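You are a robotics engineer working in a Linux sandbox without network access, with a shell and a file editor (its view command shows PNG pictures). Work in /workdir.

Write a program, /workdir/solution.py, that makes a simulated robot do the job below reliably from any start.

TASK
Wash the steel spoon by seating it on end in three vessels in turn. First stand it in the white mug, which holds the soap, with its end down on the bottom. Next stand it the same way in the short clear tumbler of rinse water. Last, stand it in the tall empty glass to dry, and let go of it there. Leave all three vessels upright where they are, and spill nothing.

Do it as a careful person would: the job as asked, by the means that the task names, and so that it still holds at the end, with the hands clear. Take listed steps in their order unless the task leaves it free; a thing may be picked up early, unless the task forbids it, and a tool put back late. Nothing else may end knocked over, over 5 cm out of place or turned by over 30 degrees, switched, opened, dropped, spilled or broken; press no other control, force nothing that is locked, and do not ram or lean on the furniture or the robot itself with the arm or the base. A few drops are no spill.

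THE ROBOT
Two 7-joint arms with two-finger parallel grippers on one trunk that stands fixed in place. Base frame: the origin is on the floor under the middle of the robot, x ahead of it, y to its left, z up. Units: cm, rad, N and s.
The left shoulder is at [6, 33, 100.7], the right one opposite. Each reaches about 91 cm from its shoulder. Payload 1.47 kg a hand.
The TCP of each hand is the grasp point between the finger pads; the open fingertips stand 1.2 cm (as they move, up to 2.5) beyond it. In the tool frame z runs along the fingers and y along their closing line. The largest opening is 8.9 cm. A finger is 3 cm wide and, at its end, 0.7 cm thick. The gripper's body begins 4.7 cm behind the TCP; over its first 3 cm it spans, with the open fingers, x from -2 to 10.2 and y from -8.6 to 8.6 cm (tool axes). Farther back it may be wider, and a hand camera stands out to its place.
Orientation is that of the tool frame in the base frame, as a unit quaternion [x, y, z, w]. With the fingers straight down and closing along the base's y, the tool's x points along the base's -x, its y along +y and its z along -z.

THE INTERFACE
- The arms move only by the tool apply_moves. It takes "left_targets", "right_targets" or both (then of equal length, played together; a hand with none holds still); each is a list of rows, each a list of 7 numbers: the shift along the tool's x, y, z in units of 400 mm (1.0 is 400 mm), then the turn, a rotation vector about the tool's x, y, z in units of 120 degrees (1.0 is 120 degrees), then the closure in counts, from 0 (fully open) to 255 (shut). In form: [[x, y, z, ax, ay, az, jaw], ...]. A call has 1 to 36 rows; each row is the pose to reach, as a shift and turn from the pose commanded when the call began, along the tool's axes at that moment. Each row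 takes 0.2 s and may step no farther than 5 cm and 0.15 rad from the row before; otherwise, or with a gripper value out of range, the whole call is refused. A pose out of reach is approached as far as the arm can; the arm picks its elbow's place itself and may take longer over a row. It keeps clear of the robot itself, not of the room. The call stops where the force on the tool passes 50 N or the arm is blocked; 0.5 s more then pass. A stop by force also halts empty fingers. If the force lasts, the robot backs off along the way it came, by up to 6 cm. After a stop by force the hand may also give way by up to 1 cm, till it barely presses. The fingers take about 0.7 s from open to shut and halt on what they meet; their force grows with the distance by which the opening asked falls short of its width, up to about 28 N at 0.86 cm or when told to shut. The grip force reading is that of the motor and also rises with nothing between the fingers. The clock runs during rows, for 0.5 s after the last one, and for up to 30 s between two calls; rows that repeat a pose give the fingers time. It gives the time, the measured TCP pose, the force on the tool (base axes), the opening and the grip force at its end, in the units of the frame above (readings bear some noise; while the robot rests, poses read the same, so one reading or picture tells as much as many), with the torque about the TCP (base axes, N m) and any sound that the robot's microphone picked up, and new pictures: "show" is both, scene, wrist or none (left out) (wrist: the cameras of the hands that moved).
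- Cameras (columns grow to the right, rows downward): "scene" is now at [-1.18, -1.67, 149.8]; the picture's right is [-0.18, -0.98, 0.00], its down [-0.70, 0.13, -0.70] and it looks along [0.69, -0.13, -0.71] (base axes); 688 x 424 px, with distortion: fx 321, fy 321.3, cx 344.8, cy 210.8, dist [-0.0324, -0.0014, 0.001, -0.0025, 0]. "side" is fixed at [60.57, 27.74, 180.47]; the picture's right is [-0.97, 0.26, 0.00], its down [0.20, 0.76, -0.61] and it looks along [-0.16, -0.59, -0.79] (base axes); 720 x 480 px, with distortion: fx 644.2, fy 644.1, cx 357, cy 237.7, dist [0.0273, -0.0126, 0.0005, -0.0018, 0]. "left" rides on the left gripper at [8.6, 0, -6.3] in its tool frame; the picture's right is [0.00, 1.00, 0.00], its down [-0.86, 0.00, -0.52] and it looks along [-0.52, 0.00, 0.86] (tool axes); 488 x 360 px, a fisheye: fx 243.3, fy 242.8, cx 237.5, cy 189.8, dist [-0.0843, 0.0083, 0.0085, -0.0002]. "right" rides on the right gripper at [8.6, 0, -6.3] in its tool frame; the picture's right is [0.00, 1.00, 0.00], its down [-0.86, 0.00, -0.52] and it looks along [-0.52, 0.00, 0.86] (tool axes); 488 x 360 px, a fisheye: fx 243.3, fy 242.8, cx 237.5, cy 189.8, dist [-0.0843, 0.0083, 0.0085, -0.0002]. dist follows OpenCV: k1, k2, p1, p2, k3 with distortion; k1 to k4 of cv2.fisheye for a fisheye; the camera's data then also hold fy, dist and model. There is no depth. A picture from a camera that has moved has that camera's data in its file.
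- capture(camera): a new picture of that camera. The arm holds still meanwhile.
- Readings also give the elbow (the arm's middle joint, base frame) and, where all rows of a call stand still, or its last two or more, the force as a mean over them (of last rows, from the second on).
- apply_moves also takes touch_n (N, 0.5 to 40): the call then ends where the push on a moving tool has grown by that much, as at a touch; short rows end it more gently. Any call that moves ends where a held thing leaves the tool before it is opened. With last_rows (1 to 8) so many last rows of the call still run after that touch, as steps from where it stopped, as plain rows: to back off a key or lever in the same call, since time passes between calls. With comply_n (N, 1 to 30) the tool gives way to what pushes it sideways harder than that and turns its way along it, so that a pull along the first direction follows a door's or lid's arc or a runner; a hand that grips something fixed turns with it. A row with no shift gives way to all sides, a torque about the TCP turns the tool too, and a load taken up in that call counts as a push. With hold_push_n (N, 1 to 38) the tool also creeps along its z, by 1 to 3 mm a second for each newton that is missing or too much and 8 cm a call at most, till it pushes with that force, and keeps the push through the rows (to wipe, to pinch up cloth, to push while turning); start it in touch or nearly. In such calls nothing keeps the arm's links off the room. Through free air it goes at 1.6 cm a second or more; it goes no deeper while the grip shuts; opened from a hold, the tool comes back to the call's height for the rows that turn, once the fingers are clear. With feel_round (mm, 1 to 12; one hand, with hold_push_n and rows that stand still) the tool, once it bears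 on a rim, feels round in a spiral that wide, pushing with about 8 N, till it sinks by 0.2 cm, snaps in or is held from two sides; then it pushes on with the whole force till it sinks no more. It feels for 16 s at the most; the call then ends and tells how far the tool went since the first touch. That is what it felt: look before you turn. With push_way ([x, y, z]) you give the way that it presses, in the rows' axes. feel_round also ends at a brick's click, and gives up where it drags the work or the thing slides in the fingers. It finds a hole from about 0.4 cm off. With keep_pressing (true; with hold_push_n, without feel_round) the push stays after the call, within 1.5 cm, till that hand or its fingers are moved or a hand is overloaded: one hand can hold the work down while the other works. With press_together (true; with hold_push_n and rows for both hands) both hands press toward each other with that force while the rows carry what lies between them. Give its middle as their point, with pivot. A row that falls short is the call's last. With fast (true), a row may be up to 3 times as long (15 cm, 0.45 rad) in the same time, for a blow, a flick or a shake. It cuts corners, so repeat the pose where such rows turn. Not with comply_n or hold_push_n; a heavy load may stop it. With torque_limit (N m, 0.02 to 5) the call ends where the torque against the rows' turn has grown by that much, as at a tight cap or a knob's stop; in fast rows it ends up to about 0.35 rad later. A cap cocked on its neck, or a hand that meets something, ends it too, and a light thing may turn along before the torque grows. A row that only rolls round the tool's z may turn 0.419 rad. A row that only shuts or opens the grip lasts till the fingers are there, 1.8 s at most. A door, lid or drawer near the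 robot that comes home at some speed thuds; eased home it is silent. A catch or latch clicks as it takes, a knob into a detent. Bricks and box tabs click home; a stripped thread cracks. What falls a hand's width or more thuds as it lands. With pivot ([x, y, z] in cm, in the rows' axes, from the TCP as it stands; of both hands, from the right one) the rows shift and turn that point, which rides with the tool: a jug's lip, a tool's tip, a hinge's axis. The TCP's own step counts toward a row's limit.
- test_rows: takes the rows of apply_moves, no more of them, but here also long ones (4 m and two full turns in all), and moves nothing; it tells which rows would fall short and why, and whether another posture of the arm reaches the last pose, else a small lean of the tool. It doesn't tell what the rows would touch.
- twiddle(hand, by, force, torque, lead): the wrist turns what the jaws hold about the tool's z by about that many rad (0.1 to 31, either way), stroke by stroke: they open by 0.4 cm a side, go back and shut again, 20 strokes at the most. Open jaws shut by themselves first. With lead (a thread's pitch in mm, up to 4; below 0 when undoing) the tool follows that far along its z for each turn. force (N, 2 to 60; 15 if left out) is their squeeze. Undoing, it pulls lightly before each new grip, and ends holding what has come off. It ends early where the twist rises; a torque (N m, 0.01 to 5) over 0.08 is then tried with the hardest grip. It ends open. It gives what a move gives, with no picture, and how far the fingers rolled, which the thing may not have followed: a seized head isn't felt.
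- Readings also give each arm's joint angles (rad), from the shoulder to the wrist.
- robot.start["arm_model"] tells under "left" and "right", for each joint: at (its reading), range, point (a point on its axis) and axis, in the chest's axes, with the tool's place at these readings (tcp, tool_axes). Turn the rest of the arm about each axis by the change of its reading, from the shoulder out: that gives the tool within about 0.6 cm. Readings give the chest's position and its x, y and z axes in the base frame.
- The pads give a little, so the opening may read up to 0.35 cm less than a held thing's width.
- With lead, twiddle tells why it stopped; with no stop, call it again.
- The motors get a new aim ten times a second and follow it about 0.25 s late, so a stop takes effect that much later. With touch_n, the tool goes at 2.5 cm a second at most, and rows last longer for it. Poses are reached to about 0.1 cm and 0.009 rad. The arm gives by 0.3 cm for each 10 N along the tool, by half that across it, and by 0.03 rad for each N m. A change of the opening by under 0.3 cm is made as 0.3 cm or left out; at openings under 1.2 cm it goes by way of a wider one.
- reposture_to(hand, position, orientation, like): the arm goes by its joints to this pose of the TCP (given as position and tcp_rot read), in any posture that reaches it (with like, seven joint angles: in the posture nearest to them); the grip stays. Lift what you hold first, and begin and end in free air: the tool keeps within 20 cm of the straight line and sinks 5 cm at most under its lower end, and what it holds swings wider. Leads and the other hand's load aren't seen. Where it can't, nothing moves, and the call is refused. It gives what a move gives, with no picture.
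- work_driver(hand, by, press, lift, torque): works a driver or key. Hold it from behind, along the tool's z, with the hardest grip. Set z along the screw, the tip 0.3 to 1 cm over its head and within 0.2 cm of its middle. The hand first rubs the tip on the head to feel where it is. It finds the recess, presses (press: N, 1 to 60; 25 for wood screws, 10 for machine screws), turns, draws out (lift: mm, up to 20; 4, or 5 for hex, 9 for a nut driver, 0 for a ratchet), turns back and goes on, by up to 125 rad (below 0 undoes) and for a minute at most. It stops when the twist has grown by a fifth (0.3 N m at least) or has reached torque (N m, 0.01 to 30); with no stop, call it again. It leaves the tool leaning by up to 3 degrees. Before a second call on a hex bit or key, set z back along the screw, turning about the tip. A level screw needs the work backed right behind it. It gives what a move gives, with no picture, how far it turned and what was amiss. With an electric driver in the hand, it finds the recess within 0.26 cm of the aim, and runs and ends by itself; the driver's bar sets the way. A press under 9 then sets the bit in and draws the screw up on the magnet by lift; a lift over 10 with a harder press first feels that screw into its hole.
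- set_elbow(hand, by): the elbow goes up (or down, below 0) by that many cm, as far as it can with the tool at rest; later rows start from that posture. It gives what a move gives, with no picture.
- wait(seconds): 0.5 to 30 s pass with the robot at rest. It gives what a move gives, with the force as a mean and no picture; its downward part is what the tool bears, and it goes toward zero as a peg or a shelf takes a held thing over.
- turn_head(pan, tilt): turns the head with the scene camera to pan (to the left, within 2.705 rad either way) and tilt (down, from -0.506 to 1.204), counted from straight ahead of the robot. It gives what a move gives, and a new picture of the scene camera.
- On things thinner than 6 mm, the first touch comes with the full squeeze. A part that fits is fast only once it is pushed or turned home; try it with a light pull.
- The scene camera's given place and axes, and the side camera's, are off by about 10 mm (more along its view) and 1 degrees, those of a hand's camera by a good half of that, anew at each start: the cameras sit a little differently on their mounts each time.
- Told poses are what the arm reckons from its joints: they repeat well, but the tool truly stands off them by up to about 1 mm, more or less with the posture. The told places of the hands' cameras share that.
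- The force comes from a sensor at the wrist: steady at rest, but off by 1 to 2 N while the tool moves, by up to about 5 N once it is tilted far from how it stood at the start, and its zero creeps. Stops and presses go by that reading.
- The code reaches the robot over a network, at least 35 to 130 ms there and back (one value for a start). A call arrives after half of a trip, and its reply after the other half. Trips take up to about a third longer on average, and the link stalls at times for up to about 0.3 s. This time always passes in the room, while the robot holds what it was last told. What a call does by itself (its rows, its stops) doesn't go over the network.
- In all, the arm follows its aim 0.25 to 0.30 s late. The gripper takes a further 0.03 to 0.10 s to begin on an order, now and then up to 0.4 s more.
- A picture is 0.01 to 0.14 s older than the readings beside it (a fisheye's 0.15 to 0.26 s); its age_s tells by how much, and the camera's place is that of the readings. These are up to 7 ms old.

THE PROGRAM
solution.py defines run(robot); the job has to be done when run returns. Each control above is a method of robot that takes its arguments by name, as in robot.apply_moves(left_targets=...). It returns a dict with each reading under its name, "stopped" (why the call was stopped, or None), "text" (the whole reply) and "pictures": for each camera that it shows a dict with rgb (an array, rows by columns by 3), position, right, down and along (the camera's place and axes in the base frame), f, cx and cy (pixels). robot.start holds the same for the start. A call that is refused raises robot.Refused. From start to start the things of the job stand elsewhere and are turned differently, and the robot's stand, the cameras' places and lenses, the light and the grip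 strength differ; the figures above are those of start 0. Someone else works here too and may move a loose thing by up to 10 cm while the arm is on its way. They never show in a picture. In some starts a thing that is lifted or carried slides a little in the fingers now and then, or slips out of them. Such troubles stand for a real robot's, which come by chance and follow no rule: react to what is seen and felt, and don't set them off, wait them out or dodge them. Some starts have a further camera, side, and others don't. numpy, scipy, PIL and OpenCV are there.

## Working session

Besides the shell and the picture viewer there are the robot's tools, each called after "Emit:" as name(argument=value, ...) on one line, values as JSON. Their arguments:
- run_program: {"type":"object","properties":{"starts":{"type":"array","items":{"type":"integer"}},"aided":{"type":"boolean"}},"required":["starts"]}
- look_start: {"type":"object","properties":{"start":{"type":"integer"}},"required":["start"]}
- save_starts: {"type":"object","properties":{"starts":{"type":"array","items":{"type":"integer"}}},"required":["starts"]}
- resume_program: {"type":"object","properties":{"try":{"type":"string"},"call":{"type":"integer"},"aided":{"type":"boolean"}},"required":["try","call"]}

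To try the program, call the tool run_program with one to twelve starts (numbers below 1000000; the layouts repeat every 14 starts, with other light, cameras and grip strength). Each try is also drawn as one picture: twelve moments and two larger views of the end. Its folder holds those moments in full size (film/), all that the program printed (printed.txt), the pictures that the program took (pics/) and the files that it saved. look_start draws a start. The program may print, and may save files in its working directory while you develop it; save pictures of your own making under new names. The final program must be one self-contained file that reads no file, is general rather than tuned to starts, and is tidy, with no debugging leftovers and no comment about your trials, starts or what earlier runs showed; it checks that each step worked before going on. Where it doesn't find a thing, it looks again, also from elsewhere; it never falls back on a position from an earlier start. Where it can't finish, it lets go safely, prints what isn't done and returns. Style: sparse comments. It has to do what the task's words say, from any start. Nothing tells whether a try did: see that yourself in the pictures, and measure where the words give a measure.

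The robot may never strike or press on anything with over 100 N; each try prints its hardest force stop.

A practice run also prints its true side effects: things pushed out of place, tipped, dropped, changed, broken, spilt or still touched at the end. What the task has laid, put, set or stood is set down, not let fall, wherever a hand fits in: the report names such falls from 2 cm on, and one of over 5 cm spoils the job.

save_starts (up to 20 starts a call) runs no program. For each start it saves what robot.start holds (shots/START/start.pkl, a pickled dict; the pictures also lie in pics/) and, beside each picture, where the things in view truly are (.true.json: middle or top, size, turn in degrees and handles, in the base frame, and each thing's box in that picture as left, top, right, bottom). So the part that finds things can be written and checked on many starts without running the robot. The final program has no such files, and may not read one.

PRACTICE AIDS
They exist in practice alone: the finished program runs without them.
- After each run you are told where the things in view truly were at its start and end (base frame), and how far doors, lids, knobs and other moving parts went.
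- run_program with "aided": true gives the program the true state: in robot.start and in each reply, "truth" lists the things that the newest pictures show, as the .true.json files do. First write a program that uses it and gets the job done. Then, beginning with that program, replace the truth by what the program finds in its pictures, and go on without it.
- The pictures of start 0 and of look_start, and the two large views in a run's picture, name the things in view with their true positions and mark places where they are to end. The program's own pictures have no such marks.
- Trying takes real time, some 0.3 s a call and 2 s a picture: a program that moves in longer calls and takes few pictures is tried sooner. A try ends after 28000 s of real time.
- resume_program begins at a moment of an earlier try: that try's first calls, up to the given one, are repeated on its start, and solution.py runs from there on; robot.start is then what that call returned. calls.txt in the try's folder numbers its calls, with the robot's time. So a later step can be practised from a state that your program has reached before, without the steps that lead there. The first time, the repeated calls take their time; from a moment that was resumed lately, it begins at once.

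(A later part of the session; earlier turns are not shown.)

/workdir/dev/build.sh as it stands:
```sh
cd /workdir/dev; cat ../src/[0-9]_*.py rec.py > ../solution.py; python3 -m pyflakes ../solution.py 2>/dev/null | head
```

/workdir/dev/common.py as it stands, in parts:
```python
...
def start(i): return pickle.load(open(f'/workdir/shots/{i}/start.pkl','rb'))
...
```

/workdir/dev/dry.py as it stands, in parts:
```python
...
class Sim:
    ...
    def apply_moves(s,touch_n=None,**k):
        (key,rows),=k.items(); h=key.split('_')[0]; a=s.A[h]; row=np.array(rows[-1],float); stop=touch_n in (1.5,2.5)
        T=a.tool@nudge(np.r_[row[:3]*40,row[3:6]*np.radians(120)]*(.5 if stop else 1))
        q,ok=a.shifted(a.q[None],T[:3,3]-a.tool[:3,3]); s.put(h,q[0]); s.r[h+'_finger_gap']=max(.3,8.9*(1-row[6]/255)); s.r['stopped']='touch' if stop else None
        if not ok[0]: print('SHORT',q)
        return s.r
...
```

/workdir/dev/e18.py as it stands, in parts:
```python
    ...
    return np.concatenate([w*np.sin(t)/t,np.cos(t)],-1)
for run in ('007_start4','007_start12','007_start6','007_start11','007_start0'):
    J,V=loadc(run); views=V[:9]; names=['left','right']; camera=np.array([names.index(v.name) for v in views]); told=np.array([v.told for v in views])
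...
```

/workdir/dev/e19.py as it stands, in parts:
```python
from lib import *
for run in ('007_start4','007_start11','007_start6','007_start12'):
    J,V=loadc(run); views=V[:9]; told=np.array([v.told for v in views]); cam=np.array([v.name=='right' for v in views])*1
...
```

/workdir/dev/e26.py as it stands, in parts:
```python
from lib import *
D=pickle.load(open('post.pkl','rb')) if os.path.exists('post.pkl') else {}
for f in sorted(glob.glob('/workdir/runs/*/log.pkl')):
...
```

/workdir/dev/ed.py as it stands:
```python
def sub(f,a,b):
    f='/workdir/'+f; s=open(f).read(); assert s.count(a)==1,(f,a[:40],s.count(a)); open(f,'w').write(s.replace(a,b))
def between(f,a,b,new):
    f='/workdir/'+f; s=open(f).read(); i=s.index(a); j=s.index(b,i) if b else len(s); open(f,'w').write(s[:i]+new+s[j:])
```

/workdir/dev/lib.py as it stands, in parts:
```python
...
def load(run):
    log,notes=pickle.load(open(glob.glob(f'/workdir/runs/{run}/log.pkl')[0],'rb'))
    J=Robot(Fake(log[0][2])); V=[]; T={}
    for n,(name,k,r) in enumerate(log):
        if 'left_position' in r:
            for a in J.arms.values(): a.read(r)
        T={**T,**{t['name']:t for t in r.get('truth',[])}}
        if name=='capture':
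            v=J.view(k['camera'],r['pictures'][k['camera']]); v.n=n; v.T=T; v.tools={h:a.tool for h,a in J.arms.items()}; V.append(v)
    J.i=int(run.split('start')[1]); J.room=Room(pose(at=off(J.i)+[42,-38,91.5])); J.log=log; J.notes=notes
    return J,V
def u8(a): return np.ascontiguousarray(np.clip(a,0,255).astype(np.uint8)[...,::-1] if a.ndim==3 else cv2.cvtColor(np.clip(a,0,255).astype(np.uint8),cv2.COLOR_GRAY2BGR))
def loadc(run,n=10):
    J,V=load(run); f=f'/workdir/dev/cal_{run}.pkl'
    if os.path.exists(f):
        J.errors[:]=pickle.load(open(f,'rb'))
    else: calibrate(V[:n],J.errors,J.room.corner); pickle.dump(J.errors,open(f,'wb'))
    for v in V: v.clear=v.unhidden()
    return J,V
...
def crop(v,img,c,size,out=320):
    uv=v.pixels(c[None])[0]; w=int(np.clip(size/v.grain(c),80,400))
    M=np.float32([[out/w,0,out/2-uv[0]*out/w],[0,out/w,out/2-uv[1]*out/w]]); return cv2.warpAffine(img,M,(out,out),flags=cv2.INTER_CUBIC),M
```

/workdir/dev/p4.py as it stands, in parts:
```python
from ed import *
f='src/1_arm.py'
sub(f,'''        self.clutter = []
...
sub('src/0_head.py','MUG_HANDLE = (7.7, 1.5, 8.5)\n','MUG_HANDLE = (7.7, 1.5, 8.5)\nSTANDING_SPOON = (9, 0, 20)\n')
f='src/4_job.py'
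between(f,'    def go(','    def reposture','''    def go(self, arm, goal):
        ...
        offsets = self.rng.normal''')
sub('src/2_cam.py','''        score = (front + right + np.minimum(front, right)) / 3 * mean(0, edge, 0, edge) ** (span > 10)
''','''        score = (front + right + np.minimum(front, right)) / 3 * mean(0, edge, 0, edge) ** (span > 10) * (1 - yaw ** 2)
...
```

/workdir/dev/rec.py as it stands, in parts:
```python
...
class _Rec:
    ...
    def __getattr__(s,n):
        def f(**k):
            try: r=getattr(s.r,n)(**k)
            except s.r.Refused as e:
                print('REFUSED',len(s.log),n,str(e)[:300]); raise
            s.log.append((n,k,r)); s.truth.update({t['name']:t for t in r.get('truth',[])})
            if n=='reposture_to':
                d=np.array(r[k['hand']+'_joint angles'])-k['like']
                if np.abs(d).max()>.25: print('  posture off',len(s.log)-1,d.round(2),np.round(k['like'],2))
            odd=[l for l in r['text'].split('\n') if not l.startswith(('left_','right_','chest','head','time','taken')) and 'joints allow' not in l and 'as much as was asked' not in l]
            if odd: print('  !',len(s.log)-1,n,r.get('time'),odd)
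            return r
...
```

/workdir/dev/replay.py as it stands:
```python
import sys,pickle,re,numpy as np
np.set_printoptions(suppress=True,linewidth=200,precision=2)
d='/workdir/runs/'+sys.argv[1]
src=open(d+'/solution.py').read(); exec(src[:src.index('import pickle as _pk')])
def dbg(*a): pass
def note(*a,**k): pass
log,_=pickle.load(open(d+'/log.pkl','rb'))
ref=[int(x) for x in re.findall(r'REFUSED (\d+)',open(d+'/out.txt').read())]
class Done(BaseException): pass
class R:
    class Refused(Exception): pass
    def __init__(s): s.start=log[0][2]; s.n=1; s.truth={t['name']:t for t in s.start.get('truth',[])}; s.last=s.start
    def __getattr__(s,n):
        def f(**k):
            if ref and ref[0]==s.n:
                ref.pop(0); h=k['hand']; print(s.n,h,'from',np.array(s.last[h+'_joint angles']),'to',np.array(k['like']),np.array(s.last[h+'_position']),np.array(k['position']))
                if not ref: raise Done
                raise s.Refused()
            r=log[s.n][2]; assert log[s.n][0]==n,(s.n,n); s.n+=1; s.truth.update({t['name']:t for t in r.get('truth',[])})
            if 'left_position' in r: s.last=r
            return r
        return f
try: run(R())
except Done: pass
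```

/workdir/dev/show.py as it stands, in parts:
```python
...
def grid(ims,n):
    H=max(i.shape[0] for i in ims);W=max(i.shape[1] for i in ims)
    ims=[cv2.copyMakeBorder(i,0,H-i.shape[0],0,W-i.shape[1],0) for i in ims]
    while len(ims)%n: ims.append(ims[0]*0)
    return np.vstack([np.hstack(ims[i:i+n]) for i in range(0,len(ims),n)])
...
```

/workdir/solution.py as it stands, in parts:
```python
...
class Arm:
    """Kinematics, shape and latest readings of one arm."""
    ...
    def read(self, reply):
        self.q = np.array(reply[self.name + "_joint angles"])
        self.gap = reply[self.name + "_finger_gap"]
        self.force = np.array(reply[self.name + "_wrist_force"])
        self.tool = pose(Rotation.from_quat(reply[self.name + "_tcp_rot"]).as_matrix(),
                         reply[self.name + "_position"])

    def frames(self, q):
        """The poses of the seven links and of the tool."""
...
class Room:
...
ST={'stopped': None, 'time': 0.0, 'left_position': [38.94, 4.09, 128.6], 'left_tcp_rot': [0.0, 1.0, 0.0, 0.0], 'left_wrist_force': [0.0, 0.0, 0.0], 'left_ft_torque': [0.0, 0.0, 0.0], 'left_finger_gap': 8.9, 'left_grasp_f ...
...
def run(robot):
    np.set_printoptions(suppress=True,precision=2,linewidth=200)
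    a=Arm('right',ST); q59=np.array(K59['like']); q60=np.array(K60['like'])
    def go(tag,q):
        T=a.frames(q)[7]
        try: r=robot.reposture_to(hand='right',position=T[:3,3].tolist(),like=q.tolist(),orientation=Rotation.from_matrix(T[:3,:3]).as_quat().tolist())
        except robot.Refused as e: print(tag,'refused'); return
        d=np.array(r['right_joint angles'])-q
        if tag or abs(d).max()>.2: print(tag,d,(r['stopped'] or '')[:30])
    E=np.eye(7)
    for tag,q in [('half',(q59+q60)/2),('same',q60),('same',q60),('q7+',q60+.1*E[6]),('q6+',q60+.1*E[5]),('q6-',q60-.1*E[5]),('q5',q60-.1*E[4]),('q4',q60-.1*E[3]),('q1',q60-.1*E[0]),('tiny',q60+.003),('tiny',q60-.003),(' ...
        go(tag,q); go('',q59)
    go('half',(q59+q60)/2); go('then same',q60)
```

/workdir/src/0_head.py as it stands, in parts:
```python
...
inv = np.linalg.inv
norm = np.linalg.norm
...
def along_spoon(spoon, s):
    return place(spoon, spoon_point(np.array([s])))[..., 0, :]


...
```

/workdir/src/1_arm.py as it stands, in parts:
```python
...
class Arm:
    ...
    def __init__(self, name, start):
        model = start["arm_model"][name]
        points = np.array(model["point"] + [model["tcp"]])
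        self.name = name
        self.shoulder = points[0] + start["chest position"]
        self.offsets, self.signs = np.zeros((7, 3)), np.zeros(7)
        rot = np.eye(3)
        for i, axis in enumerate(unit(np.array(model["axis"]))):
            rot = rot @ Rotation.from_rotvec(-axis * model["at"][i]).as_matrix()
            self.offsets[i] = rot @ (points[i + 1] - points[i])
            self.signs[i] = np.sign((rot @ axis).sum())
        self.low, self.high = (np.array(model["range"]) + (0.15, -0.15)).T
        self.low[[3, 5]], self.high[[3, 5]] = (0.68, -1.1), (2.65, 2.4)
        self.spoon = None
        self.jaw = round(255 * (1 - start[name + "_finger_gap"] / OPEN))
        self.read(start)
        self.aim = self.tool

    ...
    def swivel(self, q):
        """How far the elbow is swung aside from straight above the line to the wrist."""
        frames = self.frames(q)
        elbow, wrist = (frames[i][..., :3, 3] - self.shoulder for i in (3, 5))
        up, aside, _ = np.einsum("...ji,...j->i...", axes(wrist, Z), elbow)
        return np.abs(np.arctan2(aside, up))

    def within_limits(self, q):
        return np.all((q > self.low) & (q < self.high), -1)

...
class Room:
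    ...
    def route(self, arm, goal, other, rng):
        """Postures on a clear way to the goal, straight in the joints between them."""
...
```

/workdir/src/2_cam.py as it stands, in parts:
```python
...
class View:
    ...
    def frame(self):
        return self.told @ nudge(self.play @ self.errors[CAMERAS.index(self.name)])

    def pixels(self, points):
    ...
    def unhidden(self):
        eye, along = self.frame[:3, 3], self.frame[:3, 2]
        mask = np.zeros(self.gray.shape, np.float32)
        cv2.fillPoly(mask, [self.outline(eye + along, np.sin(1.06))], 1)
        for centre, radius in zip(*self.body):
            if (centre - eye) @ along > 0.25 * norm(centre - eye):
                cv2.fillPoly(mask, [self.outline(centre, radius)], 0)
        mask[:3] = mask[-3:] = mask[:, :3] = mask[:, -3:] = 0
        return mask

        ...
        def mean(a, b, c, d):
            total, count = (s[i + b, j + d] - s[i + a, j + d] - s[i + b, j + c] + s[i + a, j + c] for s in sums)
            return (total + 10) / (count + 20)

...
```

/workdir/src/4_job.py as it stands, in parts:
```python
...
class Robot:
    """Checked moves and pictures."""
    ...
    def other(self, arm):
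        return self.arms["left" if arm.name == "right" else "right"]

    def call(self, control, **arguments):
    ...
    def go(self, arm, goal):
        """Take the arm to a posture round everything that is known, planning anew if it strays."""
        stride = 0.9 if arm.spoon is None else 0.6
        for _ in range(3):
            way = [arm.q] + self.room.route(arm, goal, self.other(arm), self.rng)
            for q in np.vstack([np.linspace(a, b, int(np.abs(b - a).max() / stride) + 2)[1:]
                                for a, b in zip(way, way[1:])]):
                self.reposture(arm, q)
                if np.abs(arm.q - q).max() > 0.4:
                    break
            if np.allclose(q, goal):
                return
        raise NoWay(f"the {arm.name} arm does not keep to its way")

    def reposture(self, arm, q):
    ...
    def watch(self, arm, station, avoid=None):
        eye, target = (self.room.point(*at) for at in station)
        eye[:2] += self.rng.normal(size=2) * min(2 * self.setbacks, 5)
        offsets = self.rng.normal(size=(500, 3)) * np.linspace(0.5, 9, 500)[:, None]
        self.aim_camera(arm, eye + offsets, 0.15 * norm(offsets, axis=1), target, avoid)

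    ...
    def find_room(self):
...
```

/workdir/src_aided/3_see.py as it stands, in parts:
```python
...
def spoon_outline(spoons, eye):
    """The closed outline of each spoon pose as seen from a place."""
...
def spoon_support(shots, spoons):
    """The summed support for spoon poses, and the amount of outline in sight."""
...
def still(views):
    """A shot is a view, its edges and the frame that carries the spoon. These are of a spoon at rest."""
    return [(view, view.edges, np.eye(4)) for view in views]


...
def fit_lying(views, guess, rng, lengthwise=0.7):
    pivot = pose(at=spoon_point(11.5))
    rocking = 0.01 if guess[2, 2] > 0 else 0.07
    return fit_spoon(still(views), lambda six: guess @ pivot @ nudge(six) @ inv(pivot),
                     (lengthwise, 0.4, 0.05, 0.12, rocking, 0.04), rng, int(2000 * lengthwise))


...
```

```bash
cd /workdir/dev; python3 - <<'EOF'
s=open('/workdir/solution.py').read()
s=s[:s.index("    for tag,q in [('half'")]+'''    h=(q59+q60)/2; far=q60-.2*E[5]+.1*E[3]
    go('',h); go('h>far',far); go('',h); go('',q60); go('60>far',far); go('',q60); go('',far); go('far>farther',far-.7*E[5]); go('',q60); go('',h)
    for f in (.1,.25):
        go('',q59+f*(q60-q59)); go('%.2f>far'%f,far); go('',h)
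    s=q59.copy(); s[6]=far[6]; go('',s); go('noq7>far',far); go('',h)
    s=q59.copy(); s[5]=far[5]; go('',s); go('noq6>far',far); go('',h)
    s=q59.copy(); s[3]=far[3]-.15; go('',s); go('lessq4>far',far); go('',h)
    s=far.copy(); s[5]=.35; go('',s); go('onlyq6>far',far); go('',h)
    for k in range(6):
        go('',q59); go('same',q60); go('',h)
'''
open('/workdir/solution.py','w').write(s)
from lib import *
a=Arm('right',start(0))
def sv(q):
    F=a.frames(q); sp=np.array([F[i][:3,2-i%2]*a.signs[i] for i in range(7)]); lv=np.array([F[7][:3,3]-F[i][:3,3] for i in range(7)])
    return np.linalg.svd(np.c_[np.cross(sp,lv)/100,sp*.3])[1][-2:]
np.set_printoptions(precision=3)
for q in np.linspace([2.5,.65,-2.24,2.08,.78,.58,1.68],[2.49,.71,-2.12,2.3,1,-.1,.95],5): print(sv(q),a.frames(q)[7][:3,3])
D=pickle.load(open('post.pkl','rb'))
for run,n in (('007_start0',32),('007_start11',35),('007_start13',33)):
    x=[x for x in D[run] if x[0]==n][0]; print(x[2],x[3],x[4],sv(x[3]))
EOF
```

```text
[0.165 0.104] [ 54.254  -8.242 122.388]
[0.153 0.096] [ 55.193  -9.133 123.095]
[0.142 0.084] [ 55.685 -10.522 123.82 ]
[0.132 0.07 ] [ 55.68  -12.347 124.539]
[0.123 0.056] [ 55.129 -14.522 125.24 ]
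[ 2.468  0.846 -2.403  2.026  0.611  1.239  0.641] [ 2.694  1.158 -2.579  2.367  0.609  1.078  1.443] [ 1.36  -0.394 -0.326  1.887  2.363 -1.234 -0.49 ] [0.206 0.14 ]
[ 2.381  0.991 -2.475  2.178  0.661  1.244  0.949] [ 2.666  1.157 -2.573  2.358  0.61   1.082  1.472] [ 2.608  1.194 -2.562  2.354  0.668  1.117  1.426] [0.207 0.14 ]
[-0.459 -0.874  0.576  2.189  0.436  1.22   0.609] [-0.437 -1.347  0.419  2.487  0.605  1.192  1.236] [-0.017 -1.199  0.305  2.519  0.199  1.033  1.585] [0.203 0.147]
```

Emit:
resume_program(try="008_start26", call=59)

```text
start 26: the program ran to its end; ended at 179 s after 46 calls; force stops 0; side effects: spoon is still touched; picture: runs/010_start26/film.png
truly, at the start (base frame, cm): spoon middle [62.0, -4.0, 92.4], turned -180.0 degrees; mug middle [59.6, -30.7, 96.2], turned -176.0 degrees; tumbler middle [54.1, -17.0, 96.1], turned -166.0 degrees; tall glass middle [68.3, -14.4, 99.0], turned -48.0 degrees; black pot middle [55.6, 19.5, 96.8], turned -163.0 degrees
truly, at the end (base frame, cm): spoon middle [61.3, -3.9, 110.3], turned -9.0 degrees; mug middle [59.6, -30.7, 96.2], turned -176.0 degrees; tumbler middle [54.1, -17.0, 96.1], turned -166.0 degrees; tall glass middle [68.3, -14.4, 99.0], turned -48.0 degrees; black pot middle [55.6, 19.5, 96.8], turned -163.0 degrees; colander middle [80.3, 16.5, 98.5], turned -148.0 degrees; lid middle [88.0, -12.0, 100.9], turned 180.0 degrees; lid middle [81.2, -28.0, 111.7], turned -158.0 degrees; parsley jar middle [88.0, -12.0, 96.4], turned 180.0 degrees; dishwasher program dial middle [44.5, 0.0, 79.5], turned to 0.0 degrees (shut 0.0, open 240.0); dressing bottle middle [81.2, -28.0, 101.9], turned -158.0 degrees; dishwasher power button middle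 [45.4, 6.0, 78.9], slid to -0.0 (shut 0.0, open 0.2); tumbler middle [88.0, -27.0, 143.2], turned 180.0 degrees; paper towel roll middle [100.8, 1.5, 105.5], turned -110.0 degrees; lid middle [100.8, -10.0, 104.9], turned -150.0 degrees; milk jug middle [93.8, -27.3, 103.9], turned 172.0 degrees
truly, parts that move: dishwasher program dial turns from 0 (shut) to 240 (open) degrees: 0 at the start, 0 to 0 on the way, 0 at the end; dishwasher power button slides from 0 (shut) to 2 (open) mm: -0 at the start, -0 to -0 on the way, -0 at the end; far dish cupboard door turns from 0 (shut) to 88 (open) degrees: 0 at the start, 0 to 0 on the way, 0 at the end; dishwasher start button slides from 0 (shut) to 2 (open) mm: -0 at the start, -0 to -0 on the way, -0 at the end
h>far [-0.47 -1.02  1.02 -0.23  0.09 -0.79 -0.8 ] stopped (right hand): the arm 
60>far [ 0.02 -0.02 -0.   -0.01  0.03 -0.02 -0.04] 
far>farther [-0.04  0.05  0.01  0.01 -0.    0.05  0.04] 
0.10>far [-0.39 -1.06  0.96 -0.24  0.07 -0.79 -0.74] stopped (right hand): the arm 
0.25>far [-0.44 -1.02  1.   -0.23  0.08 -0.76 -0.69] stopped (right hand): the arm 
noq7>far [-0.36 -1.05  0.92 -0.24  0.04 -0.75 -0.8 ] stopped (right hand): the arm 
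noq6>far [ 0.   -0.   -0.    0.01 -0.03 -0.01  0.03] 
lessq4>far [-0.47 -1.01  0.99 -0.2   0.07 -0.7  -0.67] stopped (right hand): the arm 
onlyq6>far [ 0.   -0.01  0.   -0.    0.01 -0.01 -0.02] 
same [-0.24 -1.08  0.9  -0.27  0.17 -0.89 -0.85] stopped (right hand): the arm 
same [-0.24 -1.08  0.89 -0.26  0.15 -0.89 -0.82] stopped (right hand): the arm 
 refused
same [-0.3  -1.03  0.93 -0.25  0.17 -0.85 -0.8 ] stopped (right hand): the arm 
same [-0.24 -1.08  0.89 -0.26  0.15 -0.9  -0.82] stopped (right hand): the arm 
same [-0.24 -1.08  0.9  -0.27  0.16 -0.89 -0.83] stopped (right hand): the arm 
same [-0.3  -1.04  0.93 -0.25  0.17 -0.86 -0.82] stopped (right hand): the arm
```

```bash
cd /workdir/dev; for r in ../runs/00[5-8]*; do if grep -q REFUSED $r/out.txt 2>/dev/null; then echo $r $(grep -c REFUSED $r/out.txt); fi; done; cat > e27.py <<'EOF'
from lib import *
np.set_printoptions(precision=3)
A={h:Arm(h,start(0)) for h in ('left','right')}
def feat(a,q0,q):
    F=a.frames(q); sp=np.array([F[i][:3,2-i%2]*a.signs[i] for i in range(7)]); lv=np.array([F[7][:3,3]-F[i][:3,3] for i in range(7)])
    U,s,Vt=np.linalg.svd(np.c_[np.cross(sp,lv)/100,sp*.3]); d=np.abs((q-q0)@U)
    P=a.frames(np.linspace(q0,q,11))[7]; D=inv(P[0])@P[-1]
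    return np.array([s[-1],d[5],d[5]/s[-1],d[6],norm(D[:3,3]),norm(Rotation.from_matrix(D[:3,:3]).as_rotvec()),norm(q-q0)])
D=pickle.load(open('post.pkl','rb')); R=[]
for run in D:
    for n,h,q0,like,q,qo,dt in D[run]: R.append((feat(A[h],q0,like),run,n,np.abs(q-like).max().round(2),round(dt,1)))
for x in sorted(R,key=lambda x:-x[0][2])[:16]: print(*x)
x=[x for x in D['008_start26'] if x[0] in(59,60)]; q59,q60=x[0][3],x[1][3]; E=np.eye(7); h=(q59+q60)/2; far=q60-.2*E[5]+.1*E[3]; a=A['right']
def w(q,i,v): q=q.copy(); q[i]=v; return q
print('FAIL')
for s,e in [(q59,q60),(q59,q60-.1*E[4]),(h,far),(w(q59,6,far[6]),far),(w(q59,3,far[3]-.15),far)]: print(feat(a,s,e))
print(feat(A['left'],np.array([0.65,0.83,0.03,0.8,-0.3,1.2,0.73]),np.array([0.54,0.77,0.12,0.71,0.06,1.2,1.26])))
print('OK')
for s,e in [(q59,q60+.1*E[5]),(q59,q60-.1*E[3]),(h,q60),(q60,far),(far,far-.7*E[5]),(w(q59,5,far[5]),far),(w(far,5,.35),far),(far,h),(far-.7*E[5],q60)]: print(feat(a,s,e))
EOF
python3 e27.py
```

```text
../runs/006_start3 3
../runs/006_start9 8
../runs/007_start2 1
../runs/007_start4 1
../runs/008_start22 1
../runs/008_start23 1
[  0.002   0.396 196.944   0.481   7.447   0.7     0.815] 007_start11 213 0.39 1.3
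[ 0.008  0.464 57.508  0.348 12.778  0.661  0.887] 007_start11 207 0.04 1.5
[ 0.012  0.599 49.538  0.417 16.821  0.923  1.184] 007_start5 184 0.04 1.8
[ 0.009  0.411 44.893  0.43  17.579  0.928  1.177] 008_start21 149 0.03 1.6
[ 0.009  0.335 39.159  0.098 28.923  0.742  0.928] 008_start24 63 0.04 1.6
[ 0.027  0.982 36.383  0.271  5.057  0.569  1.156] 007_start13 67 0.03 2.0
[ 0.018  0.633 34.362  1.065 22.61   0.7    1.34 ] 008_start20 70 0.08 2.2
[ 0.017  0.545 32.013  0.072 14.72   0.229  0.763] 007_start6 80 0.04 1.5
[ 0.021  0.658 30.839  0.195 22.187  0.458  1.117] 008_start23 107 0.09 2.1
[ 0.018  0.559 30.716  0.556 35.999  0.989  1.489] 007_start11 212 0.05 2.4
[ 0.024  0.728 30.158  0.814 16.917  1.33   1.748] 008_start27 59 0.1 5.3
[ 0.023  0.674 29.833  0.306  3.252  0.385  0.804] 008_start23 623 0.02 1.6
[ 0.038  1.121 29.587  0.114 10.608  0.782  1.265] 007_start11 214 0.08 1.8
[ 0.04   1.166 29.155  0.461 14.081  1.05   1.537] 008_start23 347 0.03 2.1
[ 0.013  0.367 28.813  0.023 12.941  0.905  0.937] 007_start8 181 0.06 1.8
[ 0.013  0.359 27.728  0.163  2.919  0.475  0.655] 005_start13 16 0.05 1.4
FAIL
[ 0.056  0.615 11.018  0.499  6.886  0.79   1.039]
[0.064 0.607 9.48  0.443 6.215 0.867 1.026]
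[0.05  0.306 6.113 0.341 9.084 0.536 0.694]
[ 0.05   0.439  8.773  0.178 11.563  0.69   0.98 ]
[ 0.05   0.461  9.226  0.699 13.228  0.983  1.171]
[0.031 0.041 1.347 0.017 9.192 0.839 0.665]
OK
[ 0.061  0.64  10.438  0.427  5.362  0.727  0.974]
[ 0.056  0.616 10.961  0.507  8.402  0.835  1.022]
[0.056 0.308 5.509 0.249 4.14  0.41  0.519]
[0.05  0.125 2.506 0.009 5.121 0.169 0.224]
[ 0.083  0.093  1.119  0.336 17.71   0.7    0.7  ]
[ 0.05   0.013  0.261  0.566 18.907  0.748  0.803]
[ 0.05   0.362  7.234  0.078 16.534  0.652  0.652]
[0.083 0.512 6.152 0.073 9.084 0.536 0.694]
[ 0.056  0.526  9.423  0.097 19.87   0.85   0.906]
```

```bash
cd /workdir/dev; python3 - <<'EOF'
s=open('/workdir/solution.py').read()
s=s[:s.index("    h=(q59+q60)/2")]+'''    h=(q59+q60)/2; far=q60-.2*E[5]+.1*E[3]; print(ST['arm_model']['right']['range'])
    go('',h); go('h>far',far); go('',h)
    robot.apply_moves(left_targets=[[0,0,-.04*i,0,0,0,255] for i in range(1,11)])
    go('left away h>far',far); go('',h)
    for d in (-.2,-.4,.15):
        go('',h+d*E[0]); go('q1%+.1f'%d,far+d*E[0]); go('',h)
    for i,d in ((1,-.2),(1,.15),(2,.2),(2,-.2),(4,.3),(4,-.3),(6,-1),(3,-.3)):
        go('',h+d*E[i]); go('q%d%+.1f'%(i+1,d),far+d*E[i]); go('',h)
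'''
open('/workdir/solution.py','w').write(s)
EOF
(timeout 500 python3 replay.py 007_start2; timeout 200 python3 replay.py 007_start4; timeout 200 python3 replay.py 006_start3;  timeout 200 python3 replay.py 006_start9) 2>&1 | grep from
```

```text
131 right from [-1.81 -0.27  2.03  1.35  0.18  0.92 -2.42] to [-2.37 -0.61  2.43  0.81 -0.1   1.1  -2.58] [ 66.68  -9.37 126.25] [ 75.29 -13.16 126.69]
34 right from [ 2.43  1.13 -2.53  2.23  0.65  1.34  0.5 ] to [ 2.68  1.35 -2.74  2.47  0.61  1.23  1.22] [ 39.19 -19.63 117.47] [ 33.53 -21.96 118.84]
58 left from [ 0.26  0.63 -0.32  0.89  0.63  0.92  0.35] to [0.1  0.66 0.24 1.01 1.3  1.03 1.48] [ 82.5   20.91 119.72] [ 74.4   -1.63 121.66]
76 right from [ 1.05  0.81 -0.85  1.02 -2.04 -0.42  2.24] to [ 1.08  0.74 -0.83  1.27 -1.86  0.07  0.89] [ 66.74  15.93 107.58] [ 74.26   8.09 109.82]
76 right from [ 1.05  0.81 -0.85  1.02 -2.04 -0.42  2.24] to [ 1.01  0.87 -0.96  1.03 -1.7  -0.17  0.91] [ 66.74  15.93 107.58] [ 75.3   10.82 112.3 ]
57 left from [ 1.02  0.91 -0.75  0.9   0.28  0.99  0.55] to [ 1.16  0.47 -0.77  1.37  0.93  0.98  1.77] [ 70.65  -9.66 102.37] [ 59.9  -12.41 111.68]
57 left from [ 1.02  0.91 -0.75  0.9   0.28  0.99  0.55] to [ 1.16  0.47 -0.77  1.37  0.93  0.98  1.77] [ 70.65  -9.66 102.37] [ 59.9  -12.41 111.68]
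57 left from [ 1.02  0.91 -0.75  0.9   0.28  0.99  0.55] to [ 1.16  0.47 -0.77  1.37  0.93  0.98  1.77] [ 70.65  -9.66 102.37] [ 59.9  -12.41 111.68]
57 left from [ 1.02  0.91 -0.75  0.9   0.28  0.99  0.55] to [ 1.16  0.47 -0.77  1.37  0.93  0.98  1.77] [ 70.65  -9.66 102.37] [ 59.9  -12.41 111.68]
60 left from [ 1.02  0.91 -0.75  0.91  0.28  0.99  0.55] to [ 1.44  0.31 -0.92  1.66  0.91  0.67  2.24] [ 70.64  -9.64 102.38] [ 58.49 -10.37 111.96]
60 left from [ 1.02  0.91 -0.75  0.91  0.28  0.99  0.55] to [ 1.44  0.31 -0.92  1.66  0.91  0.67  2.24] [ 70.64  -9.64 102.38] [ 58.49 -10.37 111.96]
60 left from [ 1.02  0.91 -0.75  0.91  0.28  0.99  0.55] to [ 1.44  0.31 -0.92  1.66  0.91  0.67  2.24] [ 70.64  -9.64 102.38] [ 58.49 -10.37 111.96]
60 left from [ 1.02  0.91 -0.75  0.91  0.28  0.99  0.55] to [ 1.44  0.31 -0.92  1.66  0.91  0.67  2.24] [ 70.64  -9.64 102.38] [ 58.49 -10.37 111.96]
```

Emit:
resume_program(try="008_start26", call=59)

```text
start 26: the program ran to its end; ended at 175 s after 39 calls; force stops 0; side effects: spoon is still touched; picture: runs/011_start26/film.png
truly, at the start (base frame, cm): spoon middle [62.0, -4.0, 92.4], turned -180.0 degrees; mug middle [59.6, -30.7, 96.2], turned -176.0 degrees; tumbler middle [54.1, -17.0, 96.1], turned -166.0 degrees; tall glass middle [68.3, -14.4, 99.0], turned -48.0 degrees; black pot middle [55.6, 19.5, 96.8], turned -163.0 degrees
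truly, at the end (base frame, cm): spoon middle [63.4, 9.7, 117.5], turned -10.0 degrees; mug middle [59.6, -30.7, 96.2], turned -176.0 degrees; tumbler middle [54.1, -17.0, 96.1], turned -166.0 degrees; tall glass middle [68.3, -14.4, 99.0], turned -48.0 degrees; black pot middle [55.6, 19.5, 96.8], turned -163.0 degrees; colander middle [80.3, 16.5, 98.5], turned -148.0 degrees; lid middle [81.2, -28.0, 111.7], turned -158.0 degrees; lid middle [88.0, -12.0, 100.9], turned 180.0 degrees; dressing bottle middle [81.2, -28.0, 101.9], turned -158.0 degrees; tumbler middle [88.0, -27.0, 143.2], turned 180.0 degrees; parsley jar middle [88.0, -12.0, 96.4], turned 180.0 degrees; paper towel roll middle [100.8, 1.5, 105.5], turned -110.0 degrees; dishwasher power button middle [45.4, 6.0, 78.9], slid to -0.0 (shut 0.0, open 0.2); lid middle [95.2, -27.5, 115.9], turned 172.0 degrees; dishwasher program dial middle [44.5, 0.0, 79.5], turned to 0.0 degrees (shut 0.0, open 240.0)
truly, parts that move: dishwasher program dial turns from 0 (shut) to 240 (open) degrees: 0 at the start, 0 to 0 on the way, 0 at the end; dishwasher power button slides from 0 (shut) to 2 (open) mm: -0 at the start, -0 to -0 on the way, -0 at the end; dishwasher start button slides from 0 (shut) to 2 (open) mm: -0 at the start, -0 to -0 on the way, -0 at the end
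[[-3.05433, 3.05433], [-2.02458, 2.05949], [-3.05433, 3.05433], [-0.05236, 3.15905], [-3.05433, 3.05433], [-1.65806, 3.10669], [-3.05433, 3.05433]]
h>far [-0.47 -1.02  1.02 -0.23  0.09 -0.79 -0.8 ] stopped (right hand): the arm 
left away h>far [-0.41 -1.06  0.97 -0.25  0.07 -0.78 -0.76] stopped (right hand): the arm 
q1-0.2 [-0.28 -1.    0.84 -0.26  0.03 -0.72 -0.71] stopped (right hand): the arm 
q1-0.4 [-0.28 -0.97  0.82 -0.29  0.06 -0.65 -0.68] stopped (right hand): the arm 
q1+0.1 [-0.44 -1.1   1.04 -0.24  0.11 -0.87 -0.84] stopped (right hand): the arm 
q2-0.2 [-0.01  0.01  0.01  0.   -0.01  0.01  0.01] 
q2+0.1 [-0.47 -1.25  1.16 -0.25  0.05 -1.   -0.91] stopped (right hand): the arm 
q3+0.2 [-0.04  0.13 -0.16  0.11 -0.92  0.05  0.88] 
q3-0.2 [-0.61 -0.98  1.2  -0.35  0.05 -0.85 -0.61] stopped (right hand): the arm 
q5+0.3 [-0.54 -1.05  1.09 -0.18 -0.15 -0.84 -0.48] stopped (right hand): the arm 
q5-0.3 [-0.33 -1.02  0.93 -0.27  0.25 -0.77 -1.14] stopped (right hand): the arm 
q7-1.0 [-0.34 -1.03  0.93 -0.25  0.03 -0.83 -0.79] stopped (right hand): the arm 
q4-0.3 [-0.48 -1.    1.23 -0.23  0.07 -0.84 -0.93]
```

```bash
cd /workdir/dev; cat ../src/[0-4]_*.py > ../solution.py; cat >> ../solution.py <<'EOF'
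CASES=[('left',[0.65,0.83,0.03,0.8,-0.3,1.2,0.73],[0.54,0.77,0.12,0.71,0.06,1.2,1.26]),
('left',[0.26,0.63,-0.32,0.89,0.63,0.92,0.35],[0.1,0.66,0.24,1.01,1.3,1.03,1.48]),
('left',[1.02,0.91,-0.75,0.9,0.28,0.99,0.55],[1.16,0.47,-0.77,1.37,0.93,0.98,1.77]),
('right',[-1.81,-0.27,2.03,1.35,0.18,0.92,-2.42],[-2.37,-0.61,2.43,0.81,-0.1,1.1,-2.58]),
('right',[1.05,0.81,-0.85,1.02,-2.04,-0.42,2.24],[1.08,0.74,-0.83,1.27,-1.86,0.07,0.89]),
('right',[2.48,0.81,-2.24,2.08,0.82,0.6,1.65],[2.49,0.86,-2.12,2.4,1.,-0.3,0.95]),
('right',[2.468,0.846,-2.403,2.026,0.611,1.239,0.641],[2.694,1.158,-2.579,2.367,0.609,1.078,1.443])]
def run(robot):
    np.set_printoptions(suppress=True,precision=2,linewidth=200)
    J=Robot(robot); J.find_room(); J.room.surveyed=True
    def go(a,q):
        T=a.frames(q)[7]
        try: J.call('reposture_to',hand=a.name,position=T[:3,3].tolist(),like=q.tolist(),orientation=Rotation.from_matrix(T[:3,:3]).as_quat().tolist())
        except robot.Refused as e: return 'R'
        return '%.2f'%abs(a.q-q).max()
    J.watch(J.arms['right'],LOOKOUT['right'])
    for k,(h,s,e) in enumerate(CASES):
        a=J.arms[h]; s=np.array(s); e=np.array(e)
        if k==3: J.watch(J.arms['left'],((-5,80,35),(20,80,0)))
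        for n in (1,2,3,5):
            try: J.go(a,s)
            except Trouble as t:
                for q in np.linspace(a.q,s,8)[1:]: go(a,q)
            print(k,'%.2f'%(abs(e-s).max()/n),'(%.2f)'%abs(a.q-s).max(),*[go(a,q) for q in np.linspace(s,e,n+1)[1:]])
EOF
```

```text
(no output)
```

Emit:
run_program(starts=[2], aided=true)

```text
start 2: the program ran to its end; ended at 225 s after 157 calls; force stops 1, the hardest at 183 N; side effects: glass tipped; glass was pushed out of place; picture: runs/012_start2/film.png
truly, at the start (base frame, cm): spoon middle [67.0, -4.0, 92.4], turned 180.0 degrees; mug middle [69.2, -33.1, 96.2], turned -13.0 degrees; tumbler middle [59.9, -20.3, 96.1], turned -9.0 degrees; tall glass middle [75.8, -13.6, 99.0], turned -122.0 degrees; black pot middle [60.6, 19.5, 96.8], turned -163.0 degrees
truly, at the end (base frame, cm): spoon middle [67.0, -4.0, 92.4], turned 180.0 degrees; mug middle [69.2, -33.1, 96.2], turned -13.0 degrees; tumbler middle [59.9, -20.3, 96.1], turned -9.0 degrees; tall glass middle [72.4, -15.5, 95.7], turned -123.0 degrees; black pot middle [60.6, 19.4, 96.8], turned -163.0 degrees; pink dishcloth middle [51.7, 69.7, 92.8], its own corners [[55.3, 74.4, 92.2], [54.8, 74.7, 92.6], [53.4, 76.2, 92.6], [55.4, 74.6, 93.7]], 28% lying open; dishwasher program dial middle [49.5, 0.0, 79.5], turned to 0.0 degrees (shut 0.0, open 240.0)
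truly, parts that move: dishwasher program dial turns from 0 (shut) to 240 (open) degrees: 0 at the start, 0 to 0 on the way, 0 at the end; near dish cupboard door turns from 0 (shut) to 105 (open) degrees: 0 at the start, 0 to 0 on the way, 0 at the end; far dish cupboard door turns from 0 (shut) to 88 (open) degrees: 0 at the start, 0 to 0 on the way, 0 at the end
0 0.53 (0.02) 0.01
0 0.27 (0.02) 0.02 0.02
0 0.18 (0.03) 0.03 0.03 0.03
0 0.11 (0.03) 0.04 0.03 0.03 0.03 0.03
1 1.13 (0.00) 0.04
1 0.56 (0.01) 0.01 0.01
1 0.38 (0.01) 0.03 0.02 0.01
1 0.23 (0.00) 0.03 0.01 0.02 0.05 0.01
2 1.22 (0.02) 0.02
2 0.61 (0.01) 0.04 0.01
2 0.41 (0.01) 0.02 0.04 0.01
2 0.24 (0.01) 0.02 0.02 0.01 0.01 0.01
3 0.56 (0.03) 0.09
3 0.28 (0.01) 0.07 0.07
3 0.19 (0.02) 0.01 0.07 0.08
3 0.11 (0.03) 0.09 0.05 0.06 0.01 0.09
4 1.35 (0.11) 0.06
4 0.68 (0.08) 0.12 0.06
4 0.45 (0.11) 0.08 0.10 0.06
4 0.27 (0.09) 0.01 0.04 0.04 0.07 0.02
5 0.90 (0.05) 1.75
5 0.45 (0.05) 0.03 0.02
5 0.30 (0.05) 0.04 0.01 0.03
5 0.18 (0.05) 0.05 0.04 0.01 0.04 0.00
6 0.80 (0.05) 2.32
6 0.40 (0.04) 0.05 0.06
6 0.27 (0.01) 0.05 0.05 0.06
6 0.16 (0.04) 0.05 0.05 0.05 0.06 0.06
```

```bash
cd /workdir/dev; sh build.sh; cat > e28.py <<'EOF'
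from lib import *
A={h:Arm(h,start(0)) for h in ('left','right')}
D=pickle.load(open('post.pkl','rb')); R=np.array([(A[h].swivel(like),like[3],norm(like-q0),abs(q-like).max()) for run in D for n,h,q0,like,q,qo,dt in D[run]])
B=R[R[:,2]>.65]; print(np.histogram2d(B[:,0],B[:,1],[[0,.3,.5,.7,.9,1.13,3],[0,1.5,1.9,2.1,2.25,3]])[0]); print(R[:,2].mean())
rng=np.random.default_rng(0); ims=[]
for run in ('008_start23','008_start20'):
    J,V=loadc(run)
    for n,tag,k in [x for x in J.notes if x[1]=='lying'][:4 if run[-1]=='3' else 2]:
        W=[v for v in V if n-3<v.n<=n]; S=k['old']
        print(n,['%.2f/%.0f'%(a[0]/(b[0]+1),b[0]) for a,b in (spoon_support([s],S[None]) for s in still(W))],['%.2f'%fit_lying([v],S,rng)[1] for v in W])
        for v in W[1:]:
            im,M=crop(v,u8(v.rgb*(.6+.4*v.clear[...,None])),along_spoon(S,9.),30,380)
            for p in v.pixels(spoon_outline(S[None],v.frame[:3,3]))[0]: cv2.circle(im,tuple((M@[*p,1]).round().astype(int).tolist()),1,(0,0,255),-1)
            ims.append(im)
    del J,V
cv2.imwrite('/tmp/s.png',grid(ims,4))
EOF
python3 e28.py
```

```text
[[281. 150.  52.  46.  48.]
 [ 72.  22.  21.  10.  22.]
 [ 68.  21.  12.   9.  20.]
 [ 35.  31.  22.  19.  13.]
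 [ 10.  18.   8.   7.   5.]
 [ 13.  10.   5.   3.   7.]]
0.7906511083695918
43 ['0.30/9', '0.00/0', '0.54/49'] ['0.13', '0.00', '0.43']
49 ['0.00/0', '0.00/0', '-0.09/29'] ['0.00', '0.00', '0.21']
88 ['0.00/0', '0.00/0', '0.49/47'] ['0.00', '0.00', '0.38']
94 ['0.00/0', '0.00/0', '0.27/26'] ['0.00', '0.00', '0.24']
42 ['0.33/34', '0.54/63', '0.29/35'] ['0.24', '0.46', '0.22']
48 ['0.00/18', '-0.09/46', '-0.06/17'] ['0.02', '0.13', '0.03']
```

View /tmp/s.png

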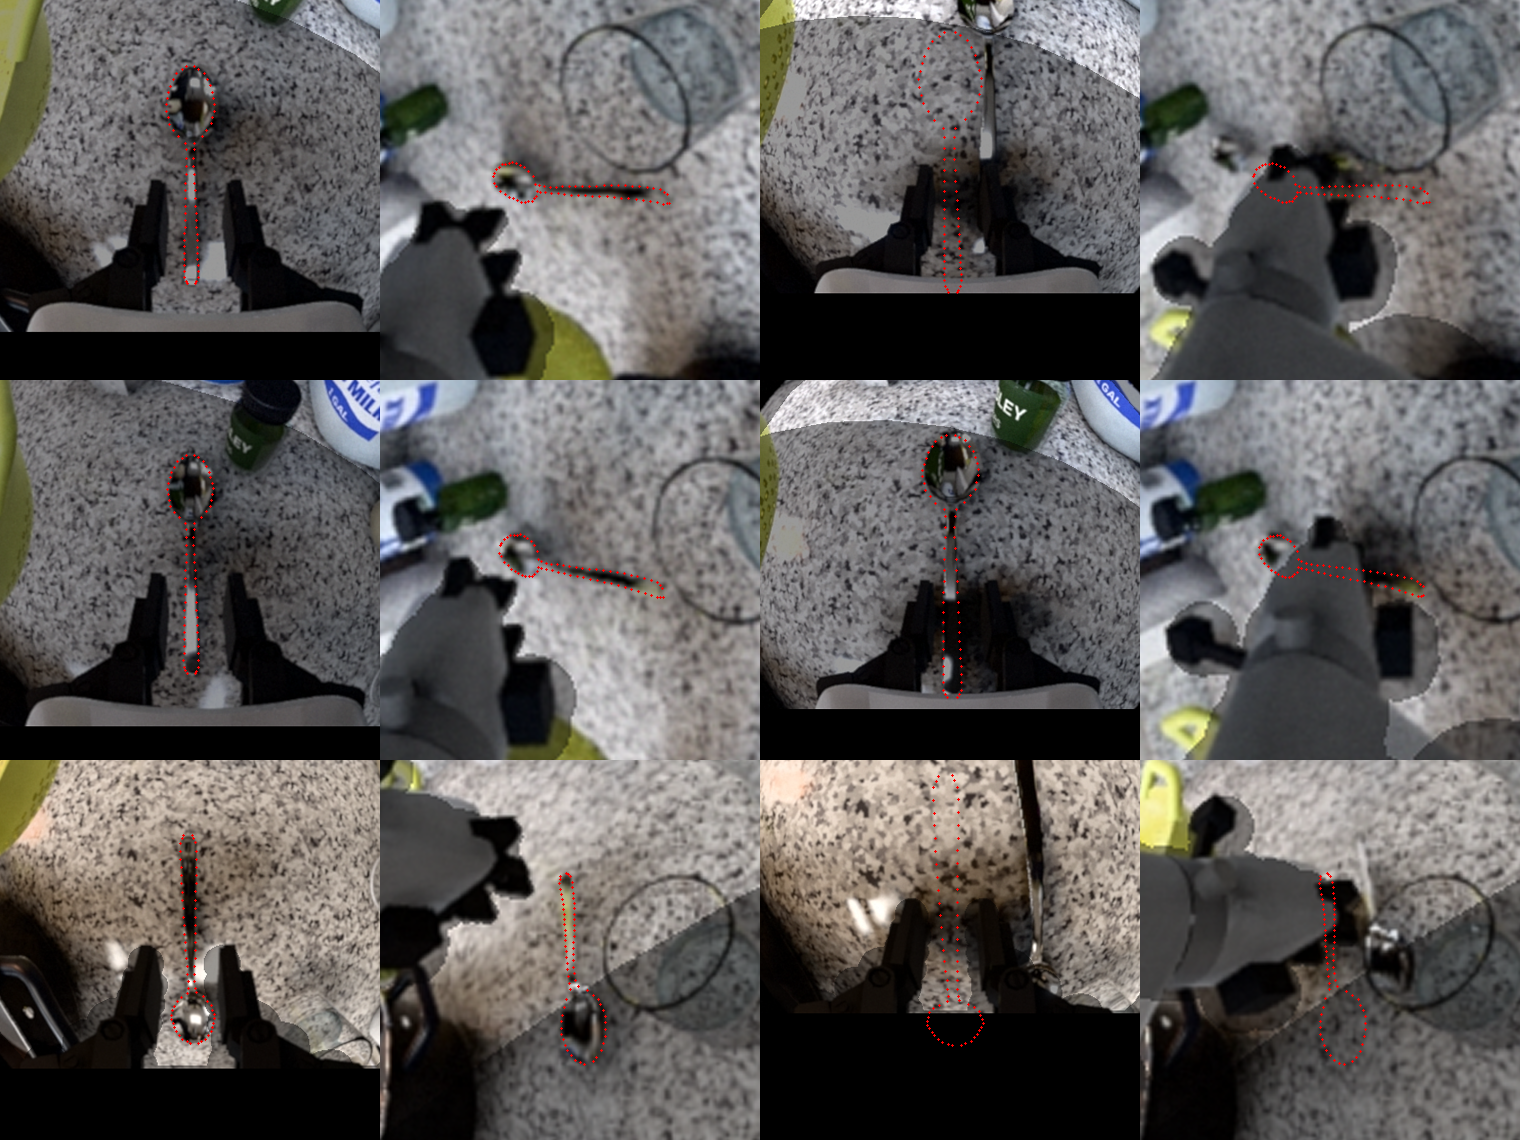

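```bash
cd /workdir/dev; cat > p5.py <<'EOF'
from ed import *
sub('src/2_cam.py','''            if (centre - eye) @ along > 0.25 * norm(centre - eye):''','''            if radius + 1.5 < norm(centre - eye) < 4 * (centre - eye) @ along:''')
between('src/4_job.py','        stride = 0.9','                self.reposture(arm, q)','''        for _ in range(3):
            for q in arm.strides(self.room.route(arm, goal, self.other(arm), self.rng)):
''')
sub('src/1_arm.py','    def within_limits','''    def strides(self, way):
        """A way in steps so short that the arm keeps to the postures, shortest with the elbow aside."""
        steps = []
        for start, end in zip([self.q] + way, way):
            q = np.linspace(start, end, 41)
            effort = np.cumsum(np.append(0, norm(end - start) / 40 / np.where(self.swivel(q[1:]) > 0.45, 0.4, 0.8)))
            shares = np.interp(np.linspace(0, effort[-1], int(effort[-1]) + 2)[1:], effort, np.linspace(0, 1, 41))
            steps += list(start + np.outer(shares, end - start))
        return steps

    def within_limits''')
sub('dev/rec.py',"'time','taken'","'time','taken','stops so far'")
EOF
python3 p5.py; cat > e29.py <<'EOF'
from lib import *
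import sys
ims=[]
for f in sorted(sum([glob.glob(f'/workdir/runs/{p}*/log.pkl') for p in sys.argv[1:]],[])):
    log,notes=pickle.load(open(f,'rb')); im=np.full((300,300,3),255,np.uint8); px=lambda p:np.int32(np.c_[150+30*p[:,0],120+30*p[:,2]])
    cv2.polylines(im,[px(np.array([[-1.5,0,-2],[1.5,0,-2],[1.5,0,2.5],[-1.5,0,2.5]]))],True,(0,0,0)); c=0
    for n,tag,k in notes:
        if tag=='held' and abs(k['fit'][1,2])>.7:
            gap=[r for _,_,r in log[:n] if 'left_position' in r][-1][k['arm']+'_finger_gap']
            for S,col in ([(k['spoon'],(190,190,190))] if c==0 else [])+[(k['fit'],[(0,0,255),(0,160,0),(255,0,0),(200,0,200)][c%4])]:
                cv2.polylines(im,[px(spoon_outline(S[None],100*Y)[0])],True,col,1,cv2.LINE_AA)
            cv2.putText(im,str(gap),(5,40+16*c),0,.5,col); c+=1
    cv2.putText(im,f.split('/')[-2],(5,15),0,.5,(0,0,0)); ims.append(im)
cv2.imwrite('/tmp/s.png',grid(ims,4))
EOF
python3 e29.py 008
```

```text
(no output)
```

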